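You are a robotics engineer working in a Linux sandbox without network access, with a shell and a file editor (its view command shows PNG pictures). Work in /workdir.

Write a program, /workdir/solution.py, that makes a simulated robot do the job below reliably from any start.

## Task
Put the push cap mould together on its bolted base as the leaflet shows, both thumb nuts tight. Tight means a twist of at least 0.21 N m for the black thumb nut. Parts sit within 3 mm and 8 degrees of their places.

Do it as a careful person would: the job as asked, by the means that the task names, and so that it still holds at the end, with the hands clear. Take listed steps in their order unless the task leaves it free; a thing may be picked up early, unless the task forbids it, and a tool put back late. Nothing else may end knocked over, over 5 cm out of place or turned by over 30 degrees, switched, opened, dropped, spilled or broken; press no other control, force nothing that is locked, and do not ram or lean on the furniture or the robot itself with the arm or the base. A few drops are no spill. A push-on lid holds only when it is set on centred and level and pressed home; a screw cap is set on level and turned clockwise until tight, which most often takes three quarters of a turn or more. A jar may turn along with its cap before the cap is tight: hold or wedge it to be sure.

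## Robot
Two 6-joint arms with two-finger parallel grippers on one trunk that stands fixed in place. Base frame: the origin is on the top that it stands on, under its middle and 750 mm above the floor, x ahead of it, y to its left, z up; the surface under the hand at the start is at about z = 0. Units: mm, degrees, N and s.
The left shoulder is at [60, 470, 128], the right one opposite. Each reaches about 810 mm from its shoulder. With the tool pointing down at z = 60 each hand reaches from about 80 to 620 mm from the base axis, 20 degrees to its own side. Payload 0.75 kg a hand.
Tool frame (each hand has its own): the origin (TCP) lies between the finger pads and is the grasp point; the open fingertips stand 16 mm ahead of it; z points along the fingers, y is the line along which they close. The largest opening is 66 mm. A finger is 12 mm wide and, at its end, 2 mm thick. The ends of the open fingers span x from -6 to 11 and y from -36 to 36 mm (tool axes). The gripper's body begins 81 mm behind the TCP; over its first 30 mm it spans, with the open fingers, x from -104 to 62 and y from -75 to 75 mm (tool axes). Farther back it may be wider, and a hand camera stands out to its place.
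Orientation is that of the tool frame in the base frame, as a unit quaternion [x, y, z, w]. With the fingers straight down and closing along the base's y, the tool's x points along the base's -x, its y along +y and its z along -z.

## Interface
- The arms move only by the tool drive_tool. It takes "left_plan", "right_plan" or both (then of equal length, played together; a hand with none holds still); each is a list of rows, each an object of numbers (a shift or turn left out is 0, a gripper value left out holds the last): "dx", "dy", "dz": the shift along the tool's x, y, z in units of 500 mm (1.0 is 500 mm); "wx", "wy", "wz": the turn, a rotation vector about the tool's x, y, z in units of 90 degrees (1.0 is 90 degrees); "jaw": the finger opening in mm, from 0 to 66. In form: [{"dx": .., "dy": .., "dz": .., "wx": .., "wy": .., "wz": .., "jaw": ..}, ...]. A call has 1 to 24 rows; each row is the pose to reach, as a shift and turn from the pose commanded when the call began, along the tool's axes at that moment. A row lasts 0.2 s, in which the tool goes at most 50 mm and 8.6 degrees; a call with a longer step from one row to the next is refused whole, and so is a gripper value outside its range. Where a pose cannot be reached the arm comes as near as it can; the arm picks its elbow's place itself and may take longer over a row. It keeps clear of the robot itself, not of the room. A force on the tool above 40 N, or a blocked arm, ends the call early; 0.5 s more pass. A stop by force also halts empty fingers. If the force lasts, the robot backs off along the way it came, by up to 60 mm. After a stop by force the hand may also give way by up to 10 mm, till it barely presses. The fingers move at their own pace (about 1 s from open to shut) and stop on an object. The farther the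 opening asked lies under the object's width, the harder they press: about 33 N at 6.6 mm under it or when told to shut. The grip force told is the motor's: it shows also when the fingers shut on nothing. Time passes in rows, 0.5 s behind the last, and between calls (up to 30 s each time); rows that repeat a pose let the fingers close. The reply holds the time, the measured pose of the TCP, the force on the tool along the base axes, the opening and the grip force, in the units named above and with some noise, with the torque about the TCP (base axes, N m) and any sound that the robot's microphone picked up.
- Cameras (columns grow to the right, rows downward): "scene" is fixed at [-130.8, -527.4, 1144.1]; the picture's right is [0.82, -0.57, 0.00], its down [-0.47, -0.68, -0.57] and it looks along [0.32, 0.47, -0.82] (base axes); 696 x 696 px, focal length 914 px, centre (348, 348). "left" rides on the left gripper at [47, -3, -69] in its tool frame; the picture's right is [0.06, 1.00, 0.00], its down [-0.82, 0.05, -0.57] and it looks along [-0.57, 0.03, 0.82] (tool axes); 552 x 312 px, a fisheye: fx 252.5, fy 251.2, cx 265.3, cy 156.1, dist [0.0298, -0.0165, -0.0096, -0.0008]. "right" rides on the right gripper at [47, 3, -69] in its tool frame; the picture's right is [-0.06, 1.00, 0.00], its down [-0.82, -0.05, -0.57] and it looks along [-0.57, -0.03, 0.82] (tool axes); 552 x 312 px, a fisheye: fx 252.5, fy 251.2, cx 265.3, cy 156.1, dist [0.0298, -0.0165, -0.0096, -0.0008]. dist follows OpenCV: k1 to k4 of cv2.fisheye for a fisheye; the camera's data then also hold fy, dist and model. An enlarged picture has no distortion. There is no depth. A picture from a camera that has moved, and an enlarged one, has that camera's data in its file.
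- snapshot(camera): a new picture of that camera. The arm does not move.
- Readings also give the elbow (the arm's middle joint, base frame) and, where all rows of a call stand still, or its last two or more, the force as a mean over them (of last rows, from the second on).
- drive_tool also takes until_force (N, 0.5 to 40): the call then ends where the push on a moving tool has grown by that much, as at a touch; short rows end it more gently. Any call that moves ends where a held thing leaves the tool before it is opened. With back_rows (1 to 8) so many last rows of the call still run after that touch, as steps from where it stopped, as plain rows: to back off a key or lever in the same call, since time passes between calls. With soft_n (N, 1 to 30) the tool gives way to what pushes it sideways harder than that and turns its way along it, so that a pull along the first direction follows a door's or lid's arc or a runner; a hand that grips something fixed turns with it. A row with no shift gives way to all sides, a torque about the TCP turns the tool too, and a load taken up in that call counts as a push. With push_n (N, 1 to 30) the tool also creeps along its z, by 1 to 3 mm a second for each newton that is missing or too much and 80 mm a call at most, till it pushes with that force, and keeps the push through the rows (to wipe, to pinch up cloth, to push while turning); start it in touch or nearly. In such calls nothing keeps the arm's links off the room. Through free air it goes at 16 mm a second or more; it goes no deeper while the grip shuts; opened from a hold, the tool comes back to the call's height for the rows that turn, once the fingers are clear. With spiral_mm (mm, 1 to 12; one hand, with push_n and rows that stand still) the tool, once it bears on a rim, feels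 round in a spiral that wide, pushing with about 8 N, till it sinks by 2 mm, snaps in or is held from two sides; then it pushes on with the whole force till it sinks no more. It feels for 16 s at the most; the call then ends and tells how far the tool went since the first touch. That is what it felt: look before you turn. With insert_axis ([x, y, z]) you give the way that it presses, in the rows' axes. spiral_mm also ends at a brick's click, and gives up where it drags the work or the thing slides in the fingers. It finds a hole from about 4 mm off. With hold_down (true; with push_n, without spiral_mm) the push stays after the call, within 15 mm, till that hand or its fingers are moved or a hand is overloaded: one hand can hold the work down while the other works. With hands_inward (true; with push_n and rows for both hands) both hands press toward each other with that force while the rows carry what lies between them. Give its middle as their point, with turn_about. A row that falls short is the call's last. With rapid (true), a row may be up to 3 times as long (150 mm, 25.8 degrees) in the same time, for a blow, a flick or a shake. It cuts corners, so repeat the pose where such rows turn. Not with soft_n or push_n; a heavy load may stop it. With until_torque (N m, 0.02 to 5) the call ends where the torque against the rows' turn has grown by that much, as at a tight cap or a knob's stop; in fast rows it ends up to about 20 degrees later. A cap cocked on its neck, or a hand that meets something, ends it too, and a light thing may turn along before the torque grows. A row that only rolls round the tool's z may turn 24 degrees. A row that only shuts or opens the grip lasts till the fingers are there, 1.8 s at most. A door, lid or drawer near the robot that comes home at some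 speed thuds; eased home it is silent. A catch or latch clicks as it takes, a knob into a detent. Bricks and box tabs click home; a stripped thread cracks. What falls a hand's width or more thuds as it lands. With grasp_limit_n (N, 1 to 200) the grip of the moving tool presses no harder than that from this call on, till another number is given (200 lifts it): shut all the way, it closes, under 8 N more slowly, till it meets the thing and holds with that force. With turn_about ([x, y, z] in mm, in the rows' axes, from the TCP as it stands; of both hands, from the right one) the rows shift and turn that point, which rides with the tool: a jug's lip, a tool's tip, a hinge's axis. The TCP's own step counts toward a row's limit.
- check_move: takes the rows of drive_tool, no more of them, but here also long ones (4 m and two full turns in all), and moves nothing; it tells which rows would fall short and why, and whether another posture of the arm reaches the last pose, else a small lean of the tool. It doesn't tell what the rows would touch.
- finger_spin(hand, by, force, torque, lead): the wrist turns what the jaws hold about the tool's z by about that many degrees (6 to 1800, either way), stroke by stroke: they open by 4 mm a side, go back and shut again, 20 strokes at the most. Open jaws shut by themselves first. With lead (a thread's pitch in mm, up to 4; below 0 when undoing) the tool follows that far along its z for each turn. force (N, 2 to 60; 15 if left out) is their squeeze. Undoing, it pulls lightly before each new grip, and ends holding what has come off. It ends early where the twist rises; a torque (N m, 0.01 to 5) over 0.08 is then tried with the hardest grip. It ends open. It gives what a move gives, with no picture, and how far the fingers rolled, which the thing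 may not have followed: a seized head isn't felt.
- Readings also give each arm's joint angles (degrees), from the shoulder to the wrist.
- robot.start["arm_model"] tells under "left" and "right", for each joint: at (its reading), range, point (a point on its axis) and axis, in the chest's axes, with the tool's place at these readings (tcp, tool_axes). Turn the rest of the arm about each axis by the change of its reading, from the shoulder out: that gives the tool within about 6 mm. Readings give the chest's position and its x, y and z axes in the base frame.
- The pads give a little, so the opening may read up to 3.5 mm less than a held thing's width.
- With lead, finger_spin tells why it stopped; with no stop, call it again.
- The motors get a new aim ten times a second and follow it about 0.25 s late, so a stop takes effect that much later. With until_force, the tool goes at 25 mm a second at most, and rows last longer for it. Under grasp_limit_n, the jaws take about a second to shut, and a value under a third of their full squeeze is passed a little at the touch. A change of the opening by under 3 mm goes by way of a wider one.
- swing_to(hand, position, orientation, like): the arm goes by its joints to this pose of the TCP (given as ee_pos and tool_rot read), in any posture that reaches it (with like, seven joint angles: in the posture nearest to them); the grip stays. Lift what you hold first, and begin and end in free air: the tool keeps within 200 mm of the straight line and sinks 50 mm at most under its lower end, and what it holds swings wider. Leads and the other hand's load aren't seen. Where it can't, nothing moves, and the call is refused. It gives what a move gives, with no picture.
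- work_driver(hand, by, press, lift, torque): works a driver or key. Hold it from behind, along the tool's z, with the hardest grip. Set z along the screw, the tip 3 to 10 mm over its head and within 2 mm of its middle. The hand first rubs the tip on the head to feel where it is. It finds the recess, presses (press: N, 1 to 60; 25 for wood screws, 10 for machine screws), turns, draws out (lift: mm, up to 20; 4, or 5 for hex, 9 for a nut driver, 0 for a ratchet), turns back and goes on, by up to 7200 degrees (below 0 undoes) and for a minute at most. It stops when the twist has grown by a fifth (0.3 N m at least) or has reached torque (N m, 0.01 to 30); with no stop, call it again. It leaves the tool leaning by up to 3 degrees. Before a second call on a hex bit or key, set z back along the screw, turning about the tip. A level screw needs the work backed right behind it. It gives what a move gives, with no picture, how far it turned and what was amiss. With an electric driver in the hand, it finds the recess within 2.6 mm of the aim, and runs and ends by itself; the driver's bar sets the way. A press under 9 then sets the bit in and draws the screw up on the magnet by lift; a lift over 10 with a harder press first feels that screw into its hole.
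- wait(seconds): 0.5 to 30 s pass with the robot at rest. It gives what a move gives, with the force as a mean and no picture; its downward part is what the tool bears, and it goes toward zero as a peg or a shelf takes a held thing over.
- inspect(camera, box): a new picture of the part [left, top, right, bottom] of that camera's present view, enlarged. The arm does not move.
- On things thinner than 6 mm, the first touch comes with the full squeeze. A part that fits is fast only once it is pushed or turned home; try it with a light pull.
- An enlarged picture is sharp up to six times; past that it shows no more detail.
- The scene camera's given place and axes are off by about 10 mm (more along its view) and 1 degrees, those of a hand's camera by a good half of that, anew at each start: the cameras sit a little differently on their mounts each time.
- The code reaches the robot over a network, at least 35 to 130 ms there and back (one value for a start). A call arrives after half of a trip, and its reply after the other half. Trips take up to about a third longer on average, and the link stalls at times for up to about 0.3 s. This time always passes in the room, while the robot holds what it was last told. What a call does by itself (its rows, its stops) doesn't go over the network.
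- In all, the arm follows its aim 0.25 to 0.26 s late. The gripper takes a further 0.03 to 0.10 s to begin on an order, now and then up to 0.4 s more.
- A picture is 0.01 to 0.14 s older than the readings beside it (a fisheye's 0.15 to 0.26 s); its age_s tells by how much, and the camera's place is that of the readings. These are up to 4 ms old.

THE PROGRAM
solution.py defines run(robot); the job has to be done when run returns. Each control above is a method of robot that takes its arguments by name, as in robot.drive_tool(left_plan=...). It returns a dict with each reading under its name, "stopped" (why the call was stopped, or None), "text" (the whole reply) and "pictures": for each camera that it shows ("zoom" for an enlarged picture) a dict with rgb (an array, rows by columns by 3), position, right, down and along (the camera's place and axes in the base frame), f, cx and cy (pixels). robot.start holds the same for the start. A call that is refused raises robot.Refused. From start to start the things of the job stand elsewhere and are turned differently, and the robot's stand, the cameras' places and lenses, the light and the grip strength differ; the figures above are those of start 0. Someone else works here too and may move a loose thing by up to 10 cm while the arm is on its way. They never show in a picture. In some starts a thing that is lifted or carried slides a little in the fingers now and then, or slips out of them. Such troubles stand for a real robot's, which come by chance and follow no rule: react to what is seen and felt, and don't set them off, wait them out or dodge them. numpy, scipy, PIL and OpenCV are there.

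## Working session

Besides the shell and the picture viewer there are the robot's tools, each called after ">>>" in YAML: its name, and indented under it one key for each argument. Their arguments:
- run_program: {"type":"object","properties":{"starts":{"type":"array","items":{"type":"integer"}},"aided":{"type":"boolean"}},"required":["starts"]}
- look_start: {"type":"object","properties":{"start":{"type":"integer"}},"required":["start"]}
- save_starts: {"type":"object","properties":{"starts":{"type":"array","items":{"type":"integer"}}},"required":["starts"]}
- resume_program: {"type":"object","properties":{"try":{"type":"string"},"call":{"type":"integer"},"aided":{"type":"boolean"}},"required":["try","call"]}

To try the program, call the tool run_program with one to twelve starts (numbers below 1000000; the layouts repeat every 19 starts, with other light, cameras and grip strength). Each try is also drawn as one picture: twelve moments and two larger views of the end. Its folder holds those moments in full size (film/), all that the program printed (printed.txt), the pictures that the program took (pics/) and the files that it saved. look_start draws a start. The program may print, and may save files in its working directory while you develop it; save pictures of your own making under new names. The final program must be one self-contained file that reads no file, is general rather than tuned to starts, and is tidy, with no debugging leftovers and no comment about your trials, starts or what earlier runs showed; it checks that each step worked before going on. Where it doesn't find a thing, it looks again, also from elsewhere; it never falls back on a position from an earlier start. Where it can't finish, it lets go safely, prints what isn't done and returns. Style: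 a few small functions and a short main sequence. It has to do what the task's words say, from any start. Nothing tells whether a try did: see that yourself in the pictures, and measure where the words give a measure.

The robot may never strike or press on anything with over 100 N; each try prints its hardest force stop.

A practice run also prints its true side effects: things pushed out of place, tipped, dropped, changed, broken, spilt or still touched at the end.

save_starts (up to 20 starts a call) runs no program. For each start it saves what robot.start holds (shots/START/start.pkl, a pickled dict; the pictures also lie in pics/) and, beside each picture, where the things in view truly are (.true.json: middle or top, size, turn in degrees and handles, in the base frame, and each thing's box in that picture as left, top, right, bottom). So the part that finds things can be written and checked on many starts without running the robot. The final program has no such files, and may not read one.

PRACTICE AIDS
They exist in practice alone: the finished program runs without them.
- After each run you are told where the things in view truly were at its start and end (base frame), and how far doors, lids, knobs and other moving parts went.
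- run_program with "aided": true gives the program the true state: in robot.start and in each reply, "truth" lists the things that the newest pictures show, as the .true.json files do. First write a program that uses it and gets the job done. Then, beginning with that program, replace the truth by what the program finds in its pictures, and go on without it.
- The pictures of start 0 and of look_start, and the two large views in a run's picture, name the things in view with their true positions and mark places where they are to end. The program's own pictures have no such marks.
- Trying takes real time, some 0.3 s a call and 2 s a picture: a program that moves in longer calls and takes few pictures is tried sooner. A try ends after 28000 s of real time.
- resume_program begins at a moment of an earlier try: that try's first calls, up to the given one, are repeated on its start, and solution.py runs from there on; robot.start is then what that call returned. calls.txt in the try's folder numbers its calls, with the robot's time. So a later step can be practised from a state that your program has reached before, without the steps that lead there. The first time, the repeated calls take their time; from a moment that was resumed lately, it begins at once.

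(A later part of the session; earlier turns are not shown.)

View /tmp/ends0.png

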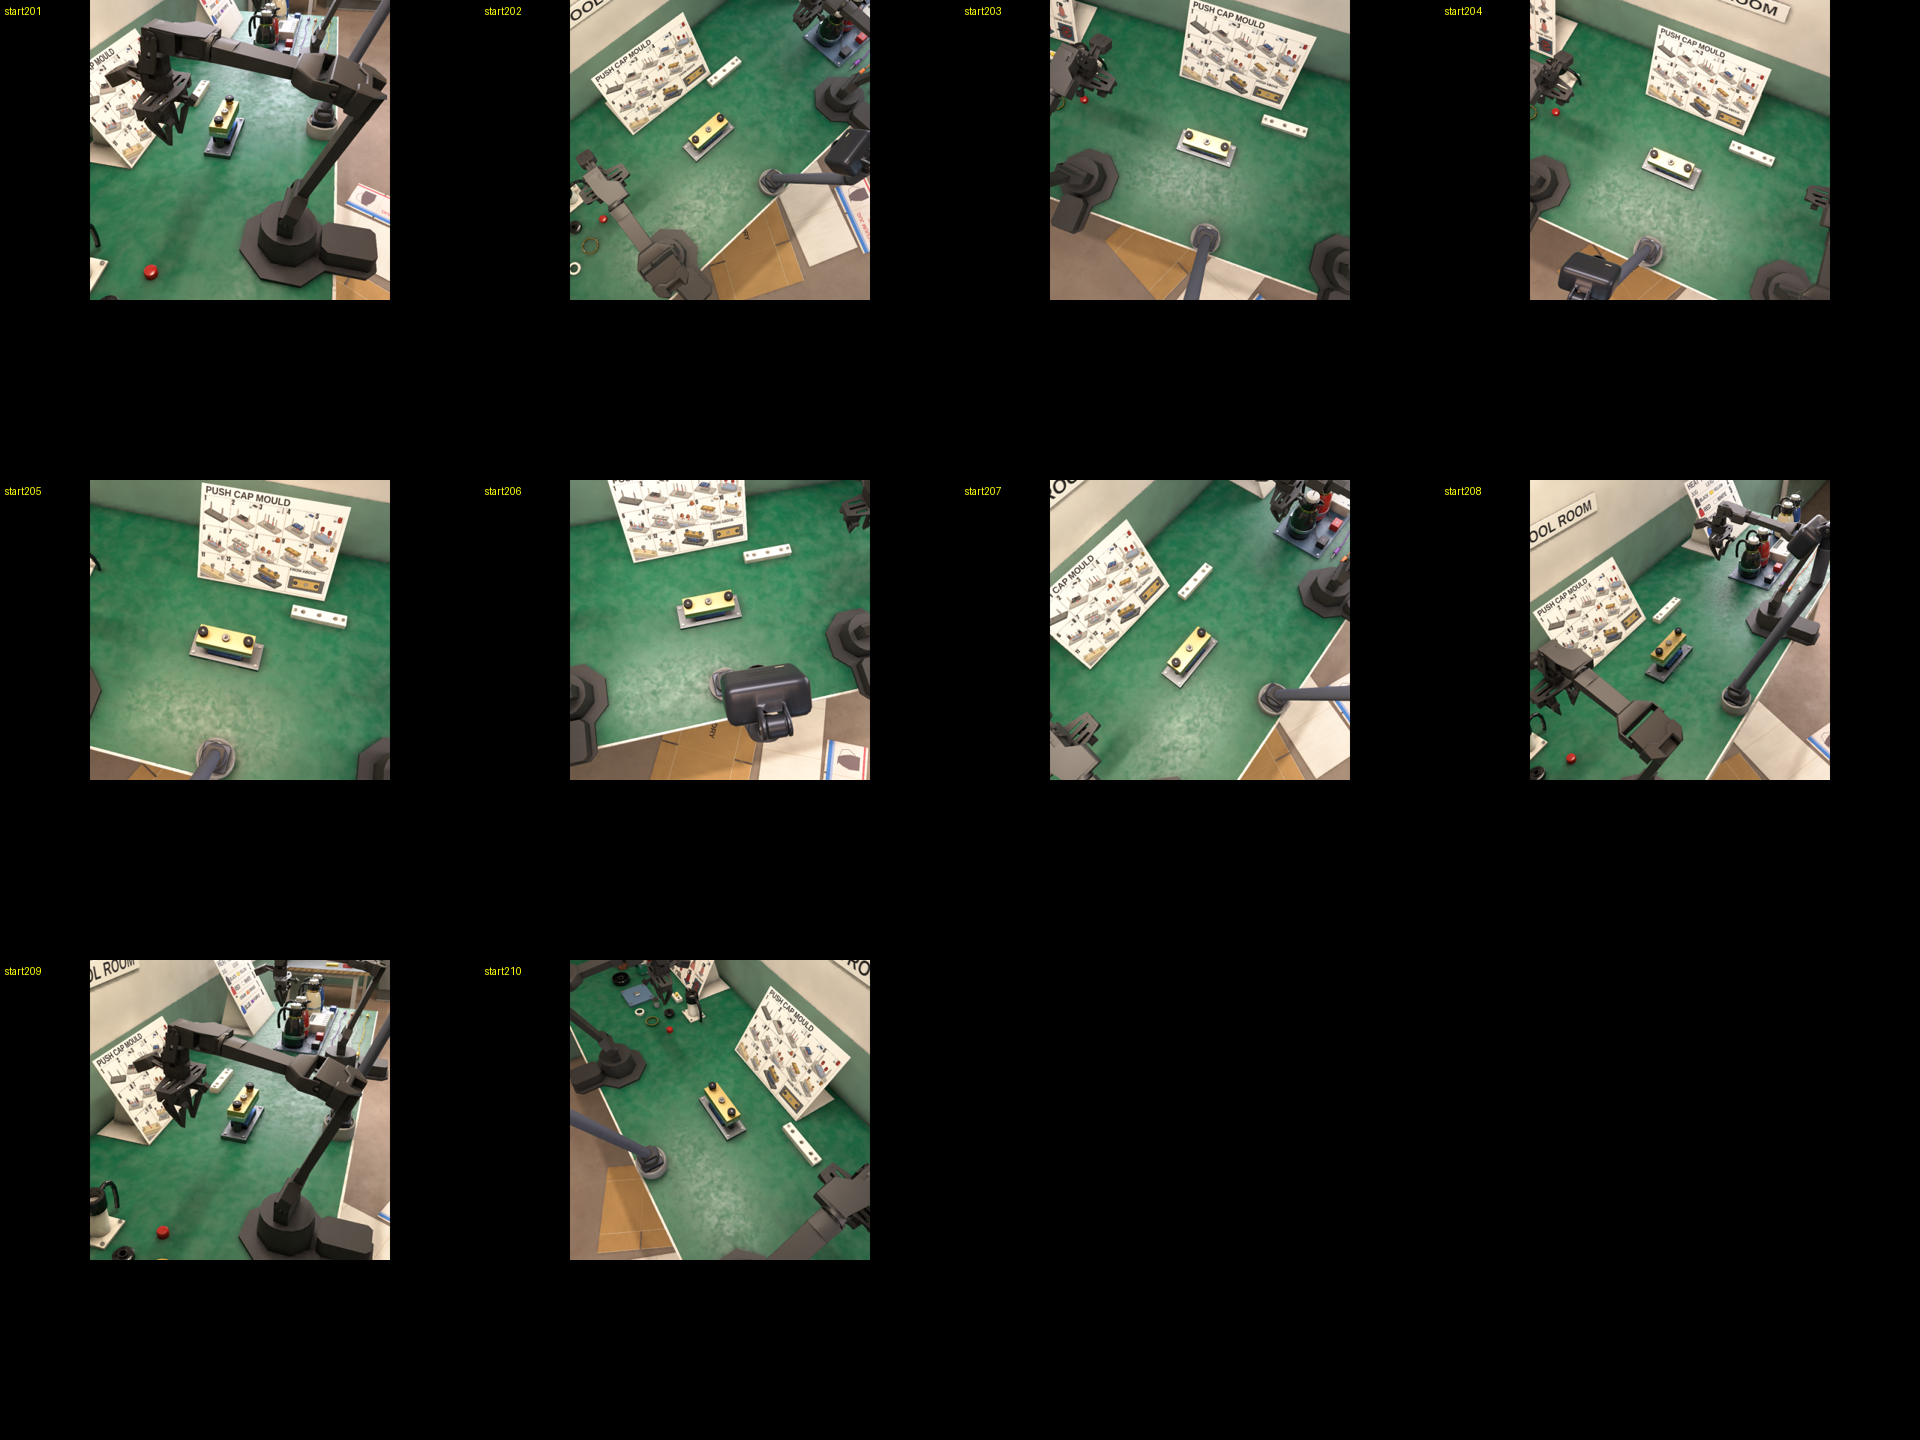

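View /tmp/ends1.png

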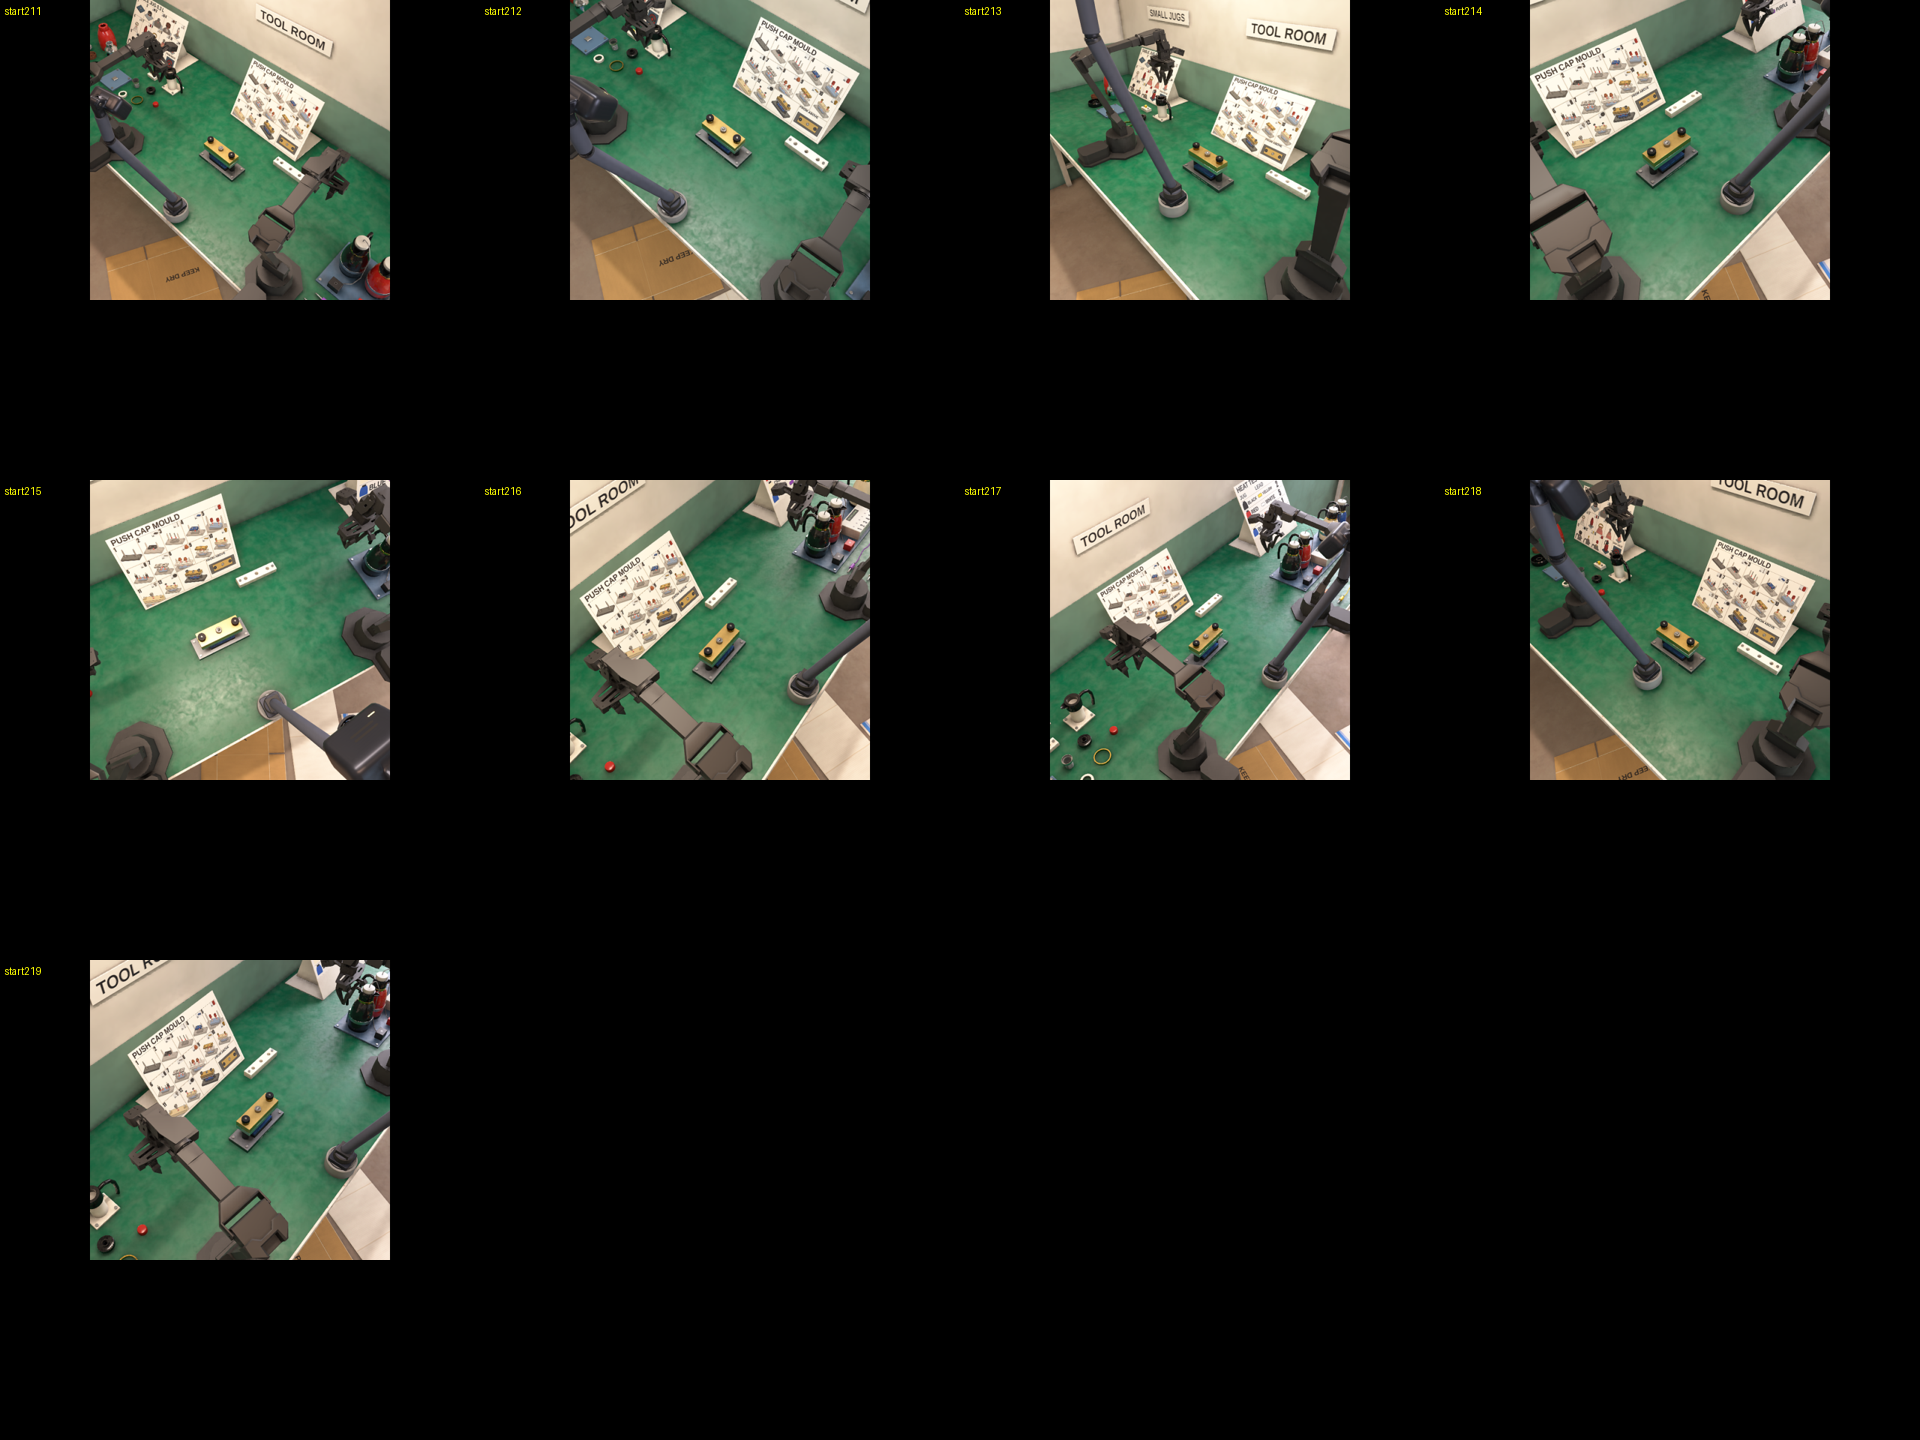

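```bash
cd /workdir; sed -n 520,960p solution.py
```

```text
        return reply

    def restart(self):
        self.heading, self.wish = np.zeros(6), self.read
        self.aim = self.place(self.read + self.lead(self.read))

    @property
    def meant(self):
        """Where the tool would be if nothing held it back."""
        return self.place(self.wish + self.offsets)

    @property
    def tool(self):
        return self.place(self.read + self.offsets)

    def wrist(self, T):
        return T[:3, 3] - HAND * T[:3, 2] - self.shoulder

    def joints(self, T):
        wrist = self.wrist(T)
        bend = np.arccos(np.clip((wrist @ wrist - UPPER_ARM ** 2 - FOREARM ** 2) / (2 * UPPER_ARM * FOREARM), -1, 1))
        lean = np.arctan2(norm(wrist[:2]), wrist[2]) - np.angle(UPPER_ARM + FOREARM * np.exp(1j * bend))
        arm = np.degrees([np.arctan2(wrist[1], wrist[0]), lean, bend])
        R = pose(turn=(0, -arm[1] - arm[2], 0)) @ pose(turn=(0, 0, -arm[0])) @ T
        return np.r_[arm, np.degrees(np.arctan2([R[1, 2], norm(R[:2, 2]), R[2, 1]], [R[0, 2], R[2, 2], -R[2, 0]]))]

    def place(self, joints):
        T = pose(self.shoulder)
        for angle, axis, length in zip(joints, (2, 1, 1, 2, 1, 2), (0, 0, UPPER_ARM, FOREARM, 0, HAND)):
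            T = T @ pose((0, 0, length), angle * np.eye(3)[axis])
        return T

    def drawn_in(self, T, radius=np.inf):
        """T, leant back till the wrist can bend so, and moved in till it is within reach and within that radius."""
        for _ in range(3):
            joints = self.joints(T)
            joints[4] -= 1.5 * max(0, joints[4] - self.offsets[4] - 123)
            T = pose(T[:3, 3], turn_of(self.place(joints)))
        x, y, z = self.wrist(T)
        share = min(1, min(radius, np.sqrt(REACH ** 2 - z ** 2)) / np.hypot(x, y))
        return upright(x * (share - 1), y * (share - 1)) @ T

    def strain(self, T):
        """How awkward a pose is; infinite where the arm cannot take it."""
        stretch, (_, _, bend, twist, pitch, roll) = norm(self.wrist(T)), abs(self.joints(T) - self.offsets)
        if stretch > REACH or bend > 150 or twist > 70 or not 20 < pitch < 122 or roll > 165:
            return np.inf
        return max(0, stretch - 565) / 40 + (twist / 60) ** 2 + (roll / 200) ** 2

    def lead(self, joints):
        """How far the command must run ahead of the joints, against their load and their friction."""
        load = np.dot(np.sin(np.radians(np.cumsum(joints[1:3]))), (UPPER_ARM, FOREARM)) / 400 - 1
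        sag = np.array([0, -.8 - 1.35 * load, -.5 - .3 * load, 0, 0, 0])
        return sag + self.heading * self.slack * (1, 1 + .55 * load, 1 + .3 * load, 1, 1, 1)

    def follow(self, route, pace=45, jaw=None, free=True):
        """Runs through these joint angles at pace mm a row, easing in and out. Free: it touches nothing."""
        route = np.vstack([self.wish + self.offsets, route])
        route = np.vstack([route[:1]] + [np.linspace(a, b, int(abs(b - a).max() / 3) + 2)[1:]
                                         for a, b in zip(route, route[1:])])
        legs = np.array([gap(b, a) for a, b in itertools.pairwise(map(self.place, route))])
        marks = np.cumsum(np.r_[0, np.maximum(norm(legs[:, :3], axis=1) / pace, norm(legs[:, 3:], axis=1) / 7.5)])
        count = int(marks[-1] + (2.99 if pace > 20 else 1.99))
        speeds = np.minimum(np.arange(count) + .5, np.arange(count)[::-1] + .5).clip(0, 2 if pace > 20 else 1)
        stops = np.cumsum(np.r_[0, speeds]) / speeds.sum() * marks[-1]
        rows = np.array([np.interp(stops, marks, angles) for angles in route.T]).T - self.offsets
        bias, before, aims = self.joints(self.aim) - self.wish - self.lead(self.wish), self.heading, []
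        self.heading = before * (np.ptp(rows, axis=0) > 1e-6)
        for a, b in itertools.pairwise(rows):
            self.heading = np.clip(self.heading + 5 * (b - a) / self.slack, -1, 1)
            aims.append(self.place(b + bias + self.lead(b)))
        self.send(aims + 2 * aims[-1:], jaw)
        self.wish = self.read if free else rows[-1]
        if pace > 20:
            self.slack *= np.exp(.05 * (self.heading - before) * ((rows[-1] - self.read) / self.slack).clip(-1, 1))

    def send(self, aims, jaw=None, **options):
        chain = [self.aim]
        for aim in aims:
            step = gap(aim, chain[-1])
            count = int(max(norm(step[:3]) / 49, norm(step[3:]) / 8.4)) + 1
            chain += [nudged(chain[-1], step * (k + 1) / count) for k in range(count)]
        for batch in np.array_split(chain[1:], (len(chain) + 18) // 20):
            plan = [row(T, jaw) for T in inv(self.aim) @ batch]
            reply = self.note(self.robot.drive_tool(**{self.side + "_plan": plan}, **options))
            self.aim = batch[-1]
            if reply["stopped"] or "out of reach" in reply["text"]:
                self.restart()
                reason = reply["stopped"] or f"the {self.side} arm fell short"
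                raise Bump(reason) if "force" in reason or "blocked" in reason else Setback(reason)

    def straight(self, start, goal):
        step = gap(goal, start)
        shares = np.linspace(0, 1, int(norm(step) / 8) + 2)[1:]
        return [self.joints(self.drawn_in(nudged(start, share * step))) for share in shares]

    def move(self, goal, pace=30, **options):
        self.follow(self.straight(self.meant, goal), pace, **options)

    def settle(self, goal, jaw=None):
        """Goes to the goal and corrects till it is roughly there."""
        for _ in range(3):
            self.move(goal, 15, jaw=jaw)
            if norm(gap(goal, self.tool) / (1.8, 1.8, 4, .7, .7, 1.2)) < 1:
                break

    def miss(self, goal, tool=None):
        """How far the fingertips, or the foot of what they hold, are from their goal: x, y, z and yaw."""
        tip = self.held.T if self.held else pose(PINCH)
        return gap(goal @ tip, (self.tool if tool is None else tool) @ tip)[[0, 1, 2, 5]]

    def nudge(self, by, free=True):
        """Shifts that point by the shoulder and the wrist alone, which answer small orders best."""
        joints, used = self.wish + self.offsets, np.eye(6)[[3, 4, 1, 5]]
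        J = 10 * np.transpose([self.miss(self.place(joints + d / 10), self.meant) for d in used])
        if by[2] == 0:
            J[2] = 0, 0, 1, 0
        self.follow([joints + np.linalg.solve(J, by) @ used], 7, free=free)

    def creep(self, goal, within=.7, yaw_within=2.):
        """Closes in on a goal a few millimetres below."""
        for _ in range(5):
            x, y, z, yaw = self.miss(goal)
            if np.hypot(x, y) < within and z > -1.5 and abs(yaw) < yaw_within:
                break
            self.nudge((.75 * x, .75 * y, .85 * max(z, -5) * (z < -1), yaw * (abs(yaw) > yaw_within)))
            if norm(self.miss(goal) - (x, y, z, yaw)) < np.clip(-z / 8, .2, 1):
                break

    def press(self, depth, aside=(0, 0)):
        """Aims this far below where the tool is."""
        self.nudge((*aside, -self.miss(self.meant)[2] - depth, 0), free=False)

    def rock(self, radius):
        """Stirs with the wrist, in circles that widen to the radius and close again."""
        turns = np.linspace(0, 4 * np.pi, 15)
        swings = np.degrees(radius / HAND) * abs(np.sin(turns / 4)) ** .6 * np.exp(1j * turns)
        self.send([self.place(self.joints(self.aim) + (0, 0, 0, s.real, s.imag, 0)) for s in swings[1:]])

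    def correct(self, seen, true, information):
        """Changes the joint offsets so that a fixed thing is seen where it truly is."""
        J = 100 * np.array([gap(self.place(self.read + self.offsets + d) @ inv(self.tool) @ seen, seen)
                            for d in np.eye(6) / 100]).T
        weight = information @ inv(np.eye(6) + np.diag([.1, .1, .1, .15, .15, .1]) ** 2 @ information)
        self.offsets = self.offsets + np.linalg.solve(J.T @ weight @ J + np.eye(6) / .4 ** 2,
                                                      J.T @ weight @ gap(true, seen))

    def jaws(self, opening):
        self.send([self.aim], float(opening))

    def grips(self, kind):
        return -5 < self.opening - kind.width < 9

    def take(self, kind, tool):
        """Comes down over a part and shuts the fingers on it."""
        self.move(raised(tool, 2), 8)
        self.creep(tool, within=1.3)
        if self.miss(tool)[2] < -6:
            raise Setback(f"the fingers were held up on their way to the {kind.name}")
        self.jaws(0)
        if not self.grips(kind):
            raise Setback(f"the fingers missed the {kind.name}")

    def lift(self, tool):
        """Lifts the held part off the table; close to the shoulder, where it would catch, draws it away first."""
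        outward = tool[:2, 3] - self.shoulder[:2]
        near = norm(corners_of(self.held.kind.shape, tool @ self.held.T)[:, :2] - self.shoulder[:2], axis=1).min()
        away = upright(*max(0, 142 - near) * outward / norm(outward)) @ tool
        self.follow([self.joints(T) for T in (raised(tool, 6), raised(away, 10), raised(away, 30))], 12)

    def roll(self, by, first=None, last=None, **options):
        """Turns the hand about its axis, with openings to take first and last; returns the twist against it."""
        rows = [{"wz": angle / 90} for angle in np.linspace(0, by, int(abs(by) / 23) + 2)[1:].tolist()]
        if first is not None:
            rows = [{"jaw": first}, *rows, rows[-1], {**rows[-1], "jaw": last}]
        reply = self.note(self.robot.drive_tool(**{self.side + "_plan": rows}, **options))
        self.aim, self.wish = self.aim @ upright(0, 0, 0, by), self.wish + (0, 0, 0, 0, 0, by)
        if reply["stopped"]:
            self.restart()
        return np.inf if reply["stopped"] else -np.dot(reply[self.side + "_torque"], self.aim[:3, 2])

    def look(self, points, margin=.05):
        """An enlarged picture of these points."""
        camera, lens = self.tool @ self.mount, self.lens
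        seen = apply(inv(camera), points)
        flat = (seen[:, :2] / seen[:, 2:].clip(1)).clip(-1.1, 1.1)
        half = np.ptp(flat, axis=0).max() / 2 + margin
        corners = (flat.min(0) + flat.max(0)) / 2 + half * np.array([(-1, -1), (1, -1), (-1, 1), (1, 1)])
        K = np.array([[lens["f"], 0, lens["cx"]], [0, lens["fy"], lens["cy"]], [0, 0, 1]])
        u, v = cv2.fisheye.distortPoints(corners[None], K, np.array(lens["dist"]))[0].T
        size = np.array(np.shape(lens["rgb"])[1::-1])
        low = np.clip([u[::2].max(), v[:2].max()], 0, size - 40)
        high = np.clip([u[1::2].min(), v[2:].min()], low + 40, size)
        reply = self.robot.inspect(camera=self.side, box=[int(edge) for edge in (*low, *high)])
        view = View(reply["pictures"]["zoom"], camera)
        view.arm, view.read = self, self.read
        return view


# ---------------------------------------------------------------- what lies on the table

CELL, CORNER, CELLS = 2.5, np.array([-240., -760.]), (416, 608)
LEAFLET_SLOPE = 2.
TALL = 350.  # the height assumed for a bulky thing that is no part of the job
ROBOT = Shape([box(-240, x, -24, 24, 0, z) for x, z in ((23, 125), (14, 160), (4, 220), (-16, 600))],
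              [(0, 0, r, 0, z, r) for r, z in ((49, 54), (44, 66), (33, 100))]
              + [(60, y, r, 0, z, r) for y in (-470, 470) for r, z in ((95, 12), (68, 170))])


@dataclass(eq=False)
class Thing:
    kind: Kind
    T: np.ndarray
    score: float = 1
    handled: bool = False

    def lies_in(self, other):
        if self.kind is PIN:
            return other.kind is not RACK and norm(gap(self.T, other.T)[:2]) < 15
        foot = apply(inv(other.T) @ self.T, self.kind.face * (1, 1, 0))
        return other.kind.shape.hides(foot, np.array([0, 0, 1e4]), 4).mean() > .3


def cells(points):
    return ((points[..., :2] - CORNER) / CELL).round().clip(0, np.subtract(CELLS, 1)).astype("i4")


def widened(grid, by):
    size = 2 * round(by / CELL) + 1
    return cv2.dilate(grid.astype("f4"), cv2.getStructuringElement(cv2.MORPH_ELLIPSE, (size, size)))


def narrowed(grid, by):
    return -widened(-grid, by)


class Bench:
    """The things found so far, and a map of where the table was seen bare, covered, or covered by the leaflet."""

    def __init__(self):
        self.base, self.mould, self.things, self.mistakes = None, BASE.shape, [], []
        self.wanted = {RACK: 1} | {kind: len(kind.seats) for kind in STEPS}
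        self.ground = np.dstack([np.moveaxis(np.indices(CELLS), 0, 2) * CELL + CORNER, np.zeros(CELLS)])
        self.bare, self.covered, self.bright = np.zeros((3, *CELLS), bool)

    def standing(self, but=None):
        return [(self.mould, self.base)] + [(t.kind.shape, t.T) for t in self.things if t is not but]

    def stock(self, kind):
        return [thing for thing in self.things if thing.kind is kind]

    def missing(self):
        return [kind for kind, count in self.wanted.items() if len(self.stock(kind)) < count]

    def doubt(self, thing):
        """Strikes a thing from the stock, to be looked for anew."""
        self.things.remove(thing)
        self.mistakes.append(thing)

    def appraise(self, view, kind, guess):
        others = self.standing()
        T = view.fit(kind.shape, guess, (3, 3, 1.5, .4, .4, 3), others, (5, 3))[0]
        doubts = sum(wrong.kind is kind and norm(gap(T, wrong.T)[:2]) < 12 for wrong in self.mistakes)
        score = view.likeness(kind, T, others) - .12 * doubts
        return Thing(kind, nudged(guess, gap(T, guess) * (1, 1, 0, 0, 0, 1)), score)

    def adopt(self, candidates, least):
        """Fills the gaps in the stock with the likeliest of these, where nothing else stands."""
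        for new in sorted(candidates, key=lambda thing: -thing.score):
            if new.score > least and new.kind in self.missing() and not any(map(new.lies_in, self.things)):
                self.things.append(new)

    def strays(self, view, kind):
        """What might be a fallen part of this kind; all the more where the table was bare before."""
        vacant = self.room() > 0
        for uv in self.unexplained(view).patches():
            for T in view.postures(kind, uv):
                thing = self.appraise(view, kind, view.shifted(kind.shape, T, 5))
                corners = corners_of(kind.shape, thing.T)
                thing.score += .6 * vacant[tuple(cells(corners).T)].mean() - .45 - (1 - view.sees(corners).mean()) ** 2
                yield thing

    def candidates(self, view, fallen):
        for kind, guess in self.unexplained(view).search([kind for kind in self.missing() if kind is not PIN]):
            yield self.appraise(view, kind, guess)
            if kind is fallen and not kind.round:
                yield from (self.appraise(view, kind, view.shifted(kind.shape, T, 10)) for T in propped(guess))
        if fallen and fallen.round:
            yield from self.strays(view, fallen)

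    def take_stock(self, views, fallen=None):
        """Looks in these views for the missing things and returns them; a fallen one may lie any way up."""
        known = len(self.things)
        self.adopt([thing for view in in_turn(views) for thing in self.candidates(view, fallen)], .4)
        holes = [rack.T @ upright(x, 0, 4) for rack in self.stock(RACK) for x, *_ in RACK.shape.rims]
        self.adopt([self.appraise(view, PIN, hole) for view in in_turn(views) for hole in holes], .22)
        for view in in_turn(views):
            self.chart(view)
        return self.things[known:]

    def unexplained(self, view):
        """The view without the things that are known."""
        for shape, T in self.standing():
            if view.sees(corners_of(shape, T)).any():
                view = view.without(shape, T)
        return view

    def chart(self, view):
        colours, seen = view.colours(self.ground), self.unexplained(view).sees(self.ground)
        self.bare |= seen & is_green(colours)
        self.covered |= seen & (self.ground[..., 0] > 130)
        self.bright |= seen & (colours.min(2) > 150)

    def heights(self, but=None):
        heights = np.zeros(CELLS, "f4")
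        solids = [apply(T, c) for shape, T in self.standing(but) + [(ROBOT, pose())] for c in shape.hulls()]
        for corners in sorted(solids, key=lambda c: c[:, 2].max()):
            cv2.fillConvexPoly(heights, cv2.convexHull(cells(corners)[:, ::-1].copy()), corners[:, 2].max())
        return heights

    def room(self):
        """How far the table is known to be free round each cell."""
        return CELL * cv2.distanceTransform((self.bare & (self.heights() == 0)).astype("u1"), cv2.DIST_L2, 5)

    def skyline(self, but=None):
        """Returns a function that tells how badly points come too near to anything but that thing."""
        covered = narrowed(widened(self.bare | ~self.covered, 8), 8) == 0
        paper = cv2.morphologyEx(widened(self.bright, 15) * covered, cv2.MORPH_OPEN, np.ones((3, 90)))
        heights = np.maximum(self.heights(but), (LEAFLET_SLOPE * CELL * np.cumsum(widened(paper, 5), 0)).clip(0, 290))
        unknown = widened(covered & (heights == 0) & (widened(paper, 20) == 0), 5)
        bulky = widened(narrowed(widened(unknown, 20), 52), 37)
        heights = np.maximum(heights, TALL * bulky)
        layers = [(widened(heights, margin), cost) for margin, cost in ((2.5, 20), (5, 2), (10, .5))]

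        def crowding(points):
            at, z = tuple(cells(points).T), points[:, 2].clip(0) + 1.5
            return (sum(cost * np.tanh((layer[at] - z).max().clip(0) / 6) for layer, cost in layers)
                    + 3 * (unknown[at] * (1 - z / 200).clip(0) ** 2).max())
        return crowding


# ---------------------------------------------------------------- getting about and finding things

CLEAR = 138.  # what travels at this height passes over the posts
VIEWPOINTS = ((140, -15), (280, 0), (420, 8), (420, 33), (420, 58), (420, 85),
              (280, 120), (280, 85), (140, 100), (140, 42), (280, 42))  # radius and bearing from a shoulder


class Scout:
    def __init__(self, robot):
        self.robot, self.bench, self.mishaps = robot, Bench(), []
        self.arms = [Arm(robot, side) for side in ("left", "right")]
        self.busy, self.rounds = None, itertools.cycle(((1, 270), (.7, 220), (.87, 245)))

    def body(self, arm):
        """Points on the hand and on what it holds."""
        points = hand_points(round(arm.opening))
        if arm.held:
            points = np.vstack([points, apply(arm.held.T, arm.held.kind.shape.outline((0, 0, 0), 5)[0])])
        return points

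    def aloft(self, arm, T, spare=0):
        return arm.drawn_in(raised(T, max(0, CLEAR + spare - apply(T, self.body(arm))[:, 2].min())))

    def travel(self, arm, goal, jaw=None):
        """Up, across and down to the goal, with the other arm out of the way."""
        if self.busy not in (None, arm):
            self.park(self.busy)
        self.busy = arm
        droop = 35 if arm.held and not arm.held.kind.round else 0  # a plate may tip between the fingers
        start, end, body = self.aloft(arm, arm.tool, droop), self.aloft(arm, goal, droop), self.body(arm)
        crowding = self.bench.skyline() if self.bench.base is not None else lambda points: 0
        routes = [[arm.joints(T) for T in (start, arm.drawn_in(start, radius), arm.drawn_in(end, radius), end)]
                  for radius in (600, 450, 380, 310, 240)]
        across = min(routes, key=lambda route: round(max(crowding(apply(arm.place(joints), body))
                                                         for joints in np.linspace(*route[1:3], 20)), 1))
        arm.follow(arm.straight(arm.tool, start) + across + arm.straight(end, goal), jaw=jaw)

    def outpost(self, arm, radius, bearing, height=270):
        return upright(*arm.shoulder[:2], height, -arm.sign * bearing) @ upright(radius, 0) @ pointing()

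    def park(self, arm):
        self.travel(arm, self.outpost(arm, 250, 5))
        self.busy = None

    def look(self, arm, points, margin=.05):
        return arm.look(points, margin).without(fingers(arm.opening), arm.tool)

    def find_camera(self, arm):
        """Measures from the open fingers where the camera sits on the hand."""
        for bearing in (5, 35, 60):
            self.travel(arm, self.outpost(arm, 250, bearing), 66.)
            shape = fingers(66)
            view = arm.look(apply(arm.tool, box(-25, 8, -56, 56, -5, 16)), 0).moved(arm.mount)
            guesses = [view.slide(shape, pose(arm.mount[:3, 2] * depth), 22) for depth in range(-21, 22, 3)]
            fits = [view.fit(shape, pose(apply(T, PINCH) - PINCH), (5, 5, 5, .4, .4, .4), (), (20, 10, 5))
                    for T in guesses]
            T, share, _ = max(fits, key=lambda fit: fit[1])
            if share > .55:
                arm.mount = inv(T) @ arm.mount
                return
        raise Setback(f"the {arm.side} camera does not show the fingers")

    def glance(self, arm, tool):
        """A wide picture of the table from this pose."""
        self.travel(arm, tool, 66.)
        return self.look(arm, apply(arm.tool, [(47, -180, 270), (47, 180, 270), (-200, 0, 270)]), 0)

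    def find_base(self, views):
        found = []
        for view in in_turn(views):
            for _, T in view.search([BASE]):
                T = view.fit(BASE.shape, T, (10, 10, 10, 3, 3, 3), reaches=(20, 10, 5, 3))[0]
                found.append(Thing(BASE, T, view.proof(BASE.shape, T)))
        best = max(found, key=lambda thing: thing.score, default=None)
        if not best or best.score < .5:
            raise Setback("the base was not found")
        return upright(*best.T[:2, 3], 0, yaw_of(best.T))

    def sight_base(self, arm, base):
        """Sees the base from four sides: the joint readings, and the base as seen from the tool."""
        bearing, sightings = arm.joints(base @ pointing())[0], []
        for x, y, height, roll in ((-120, 0, 175, -80), (0, -110, 215, 0), (0, 110, 215, 0), (0, 0, 175, 80)):
            tool = upright(*base[:2, 3], 0, bearing) @ upright(x, y, height, roll) @ pointing()
            self.travel(arm, arm.drawn_in(tool, 490))
            view = self.look(arm, corners_of(BASE.shape, base), .12)
            T = base
            for yaws, heights in (((-6, -2, 2, 6), (0,)), ((-1.5, 0, 1.5), (-5, 0, 5))):
                guesses = [view.slide(BASE.shape, T @ upright(0, 0, z, yaw), 70) for yaw in yaws for z in heights]
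                T, share, _ = max((view.fit(BASE.shape, guess, (10, 10, 10, 3, 3, 3), reaches=(20, 12, 8, 5, 3, 3))
                                   for guess in guesses), key=lambda fit: fit[1])
            if share > .55:
                sightings.append((arm, arm.read, inv(arm.tool) @ T))
        if len(sightings) < 3:
            raise Setback(f"the {arm.side} camera does not show the base")
        return sightings

    def calibrate(self, base):
        """Finds the joint offsets, and the place of the base, with which all sightings agree."""
        sightings = [s for arm in self.arms[::-1] for s in self.sight_base(arm, base)]
```

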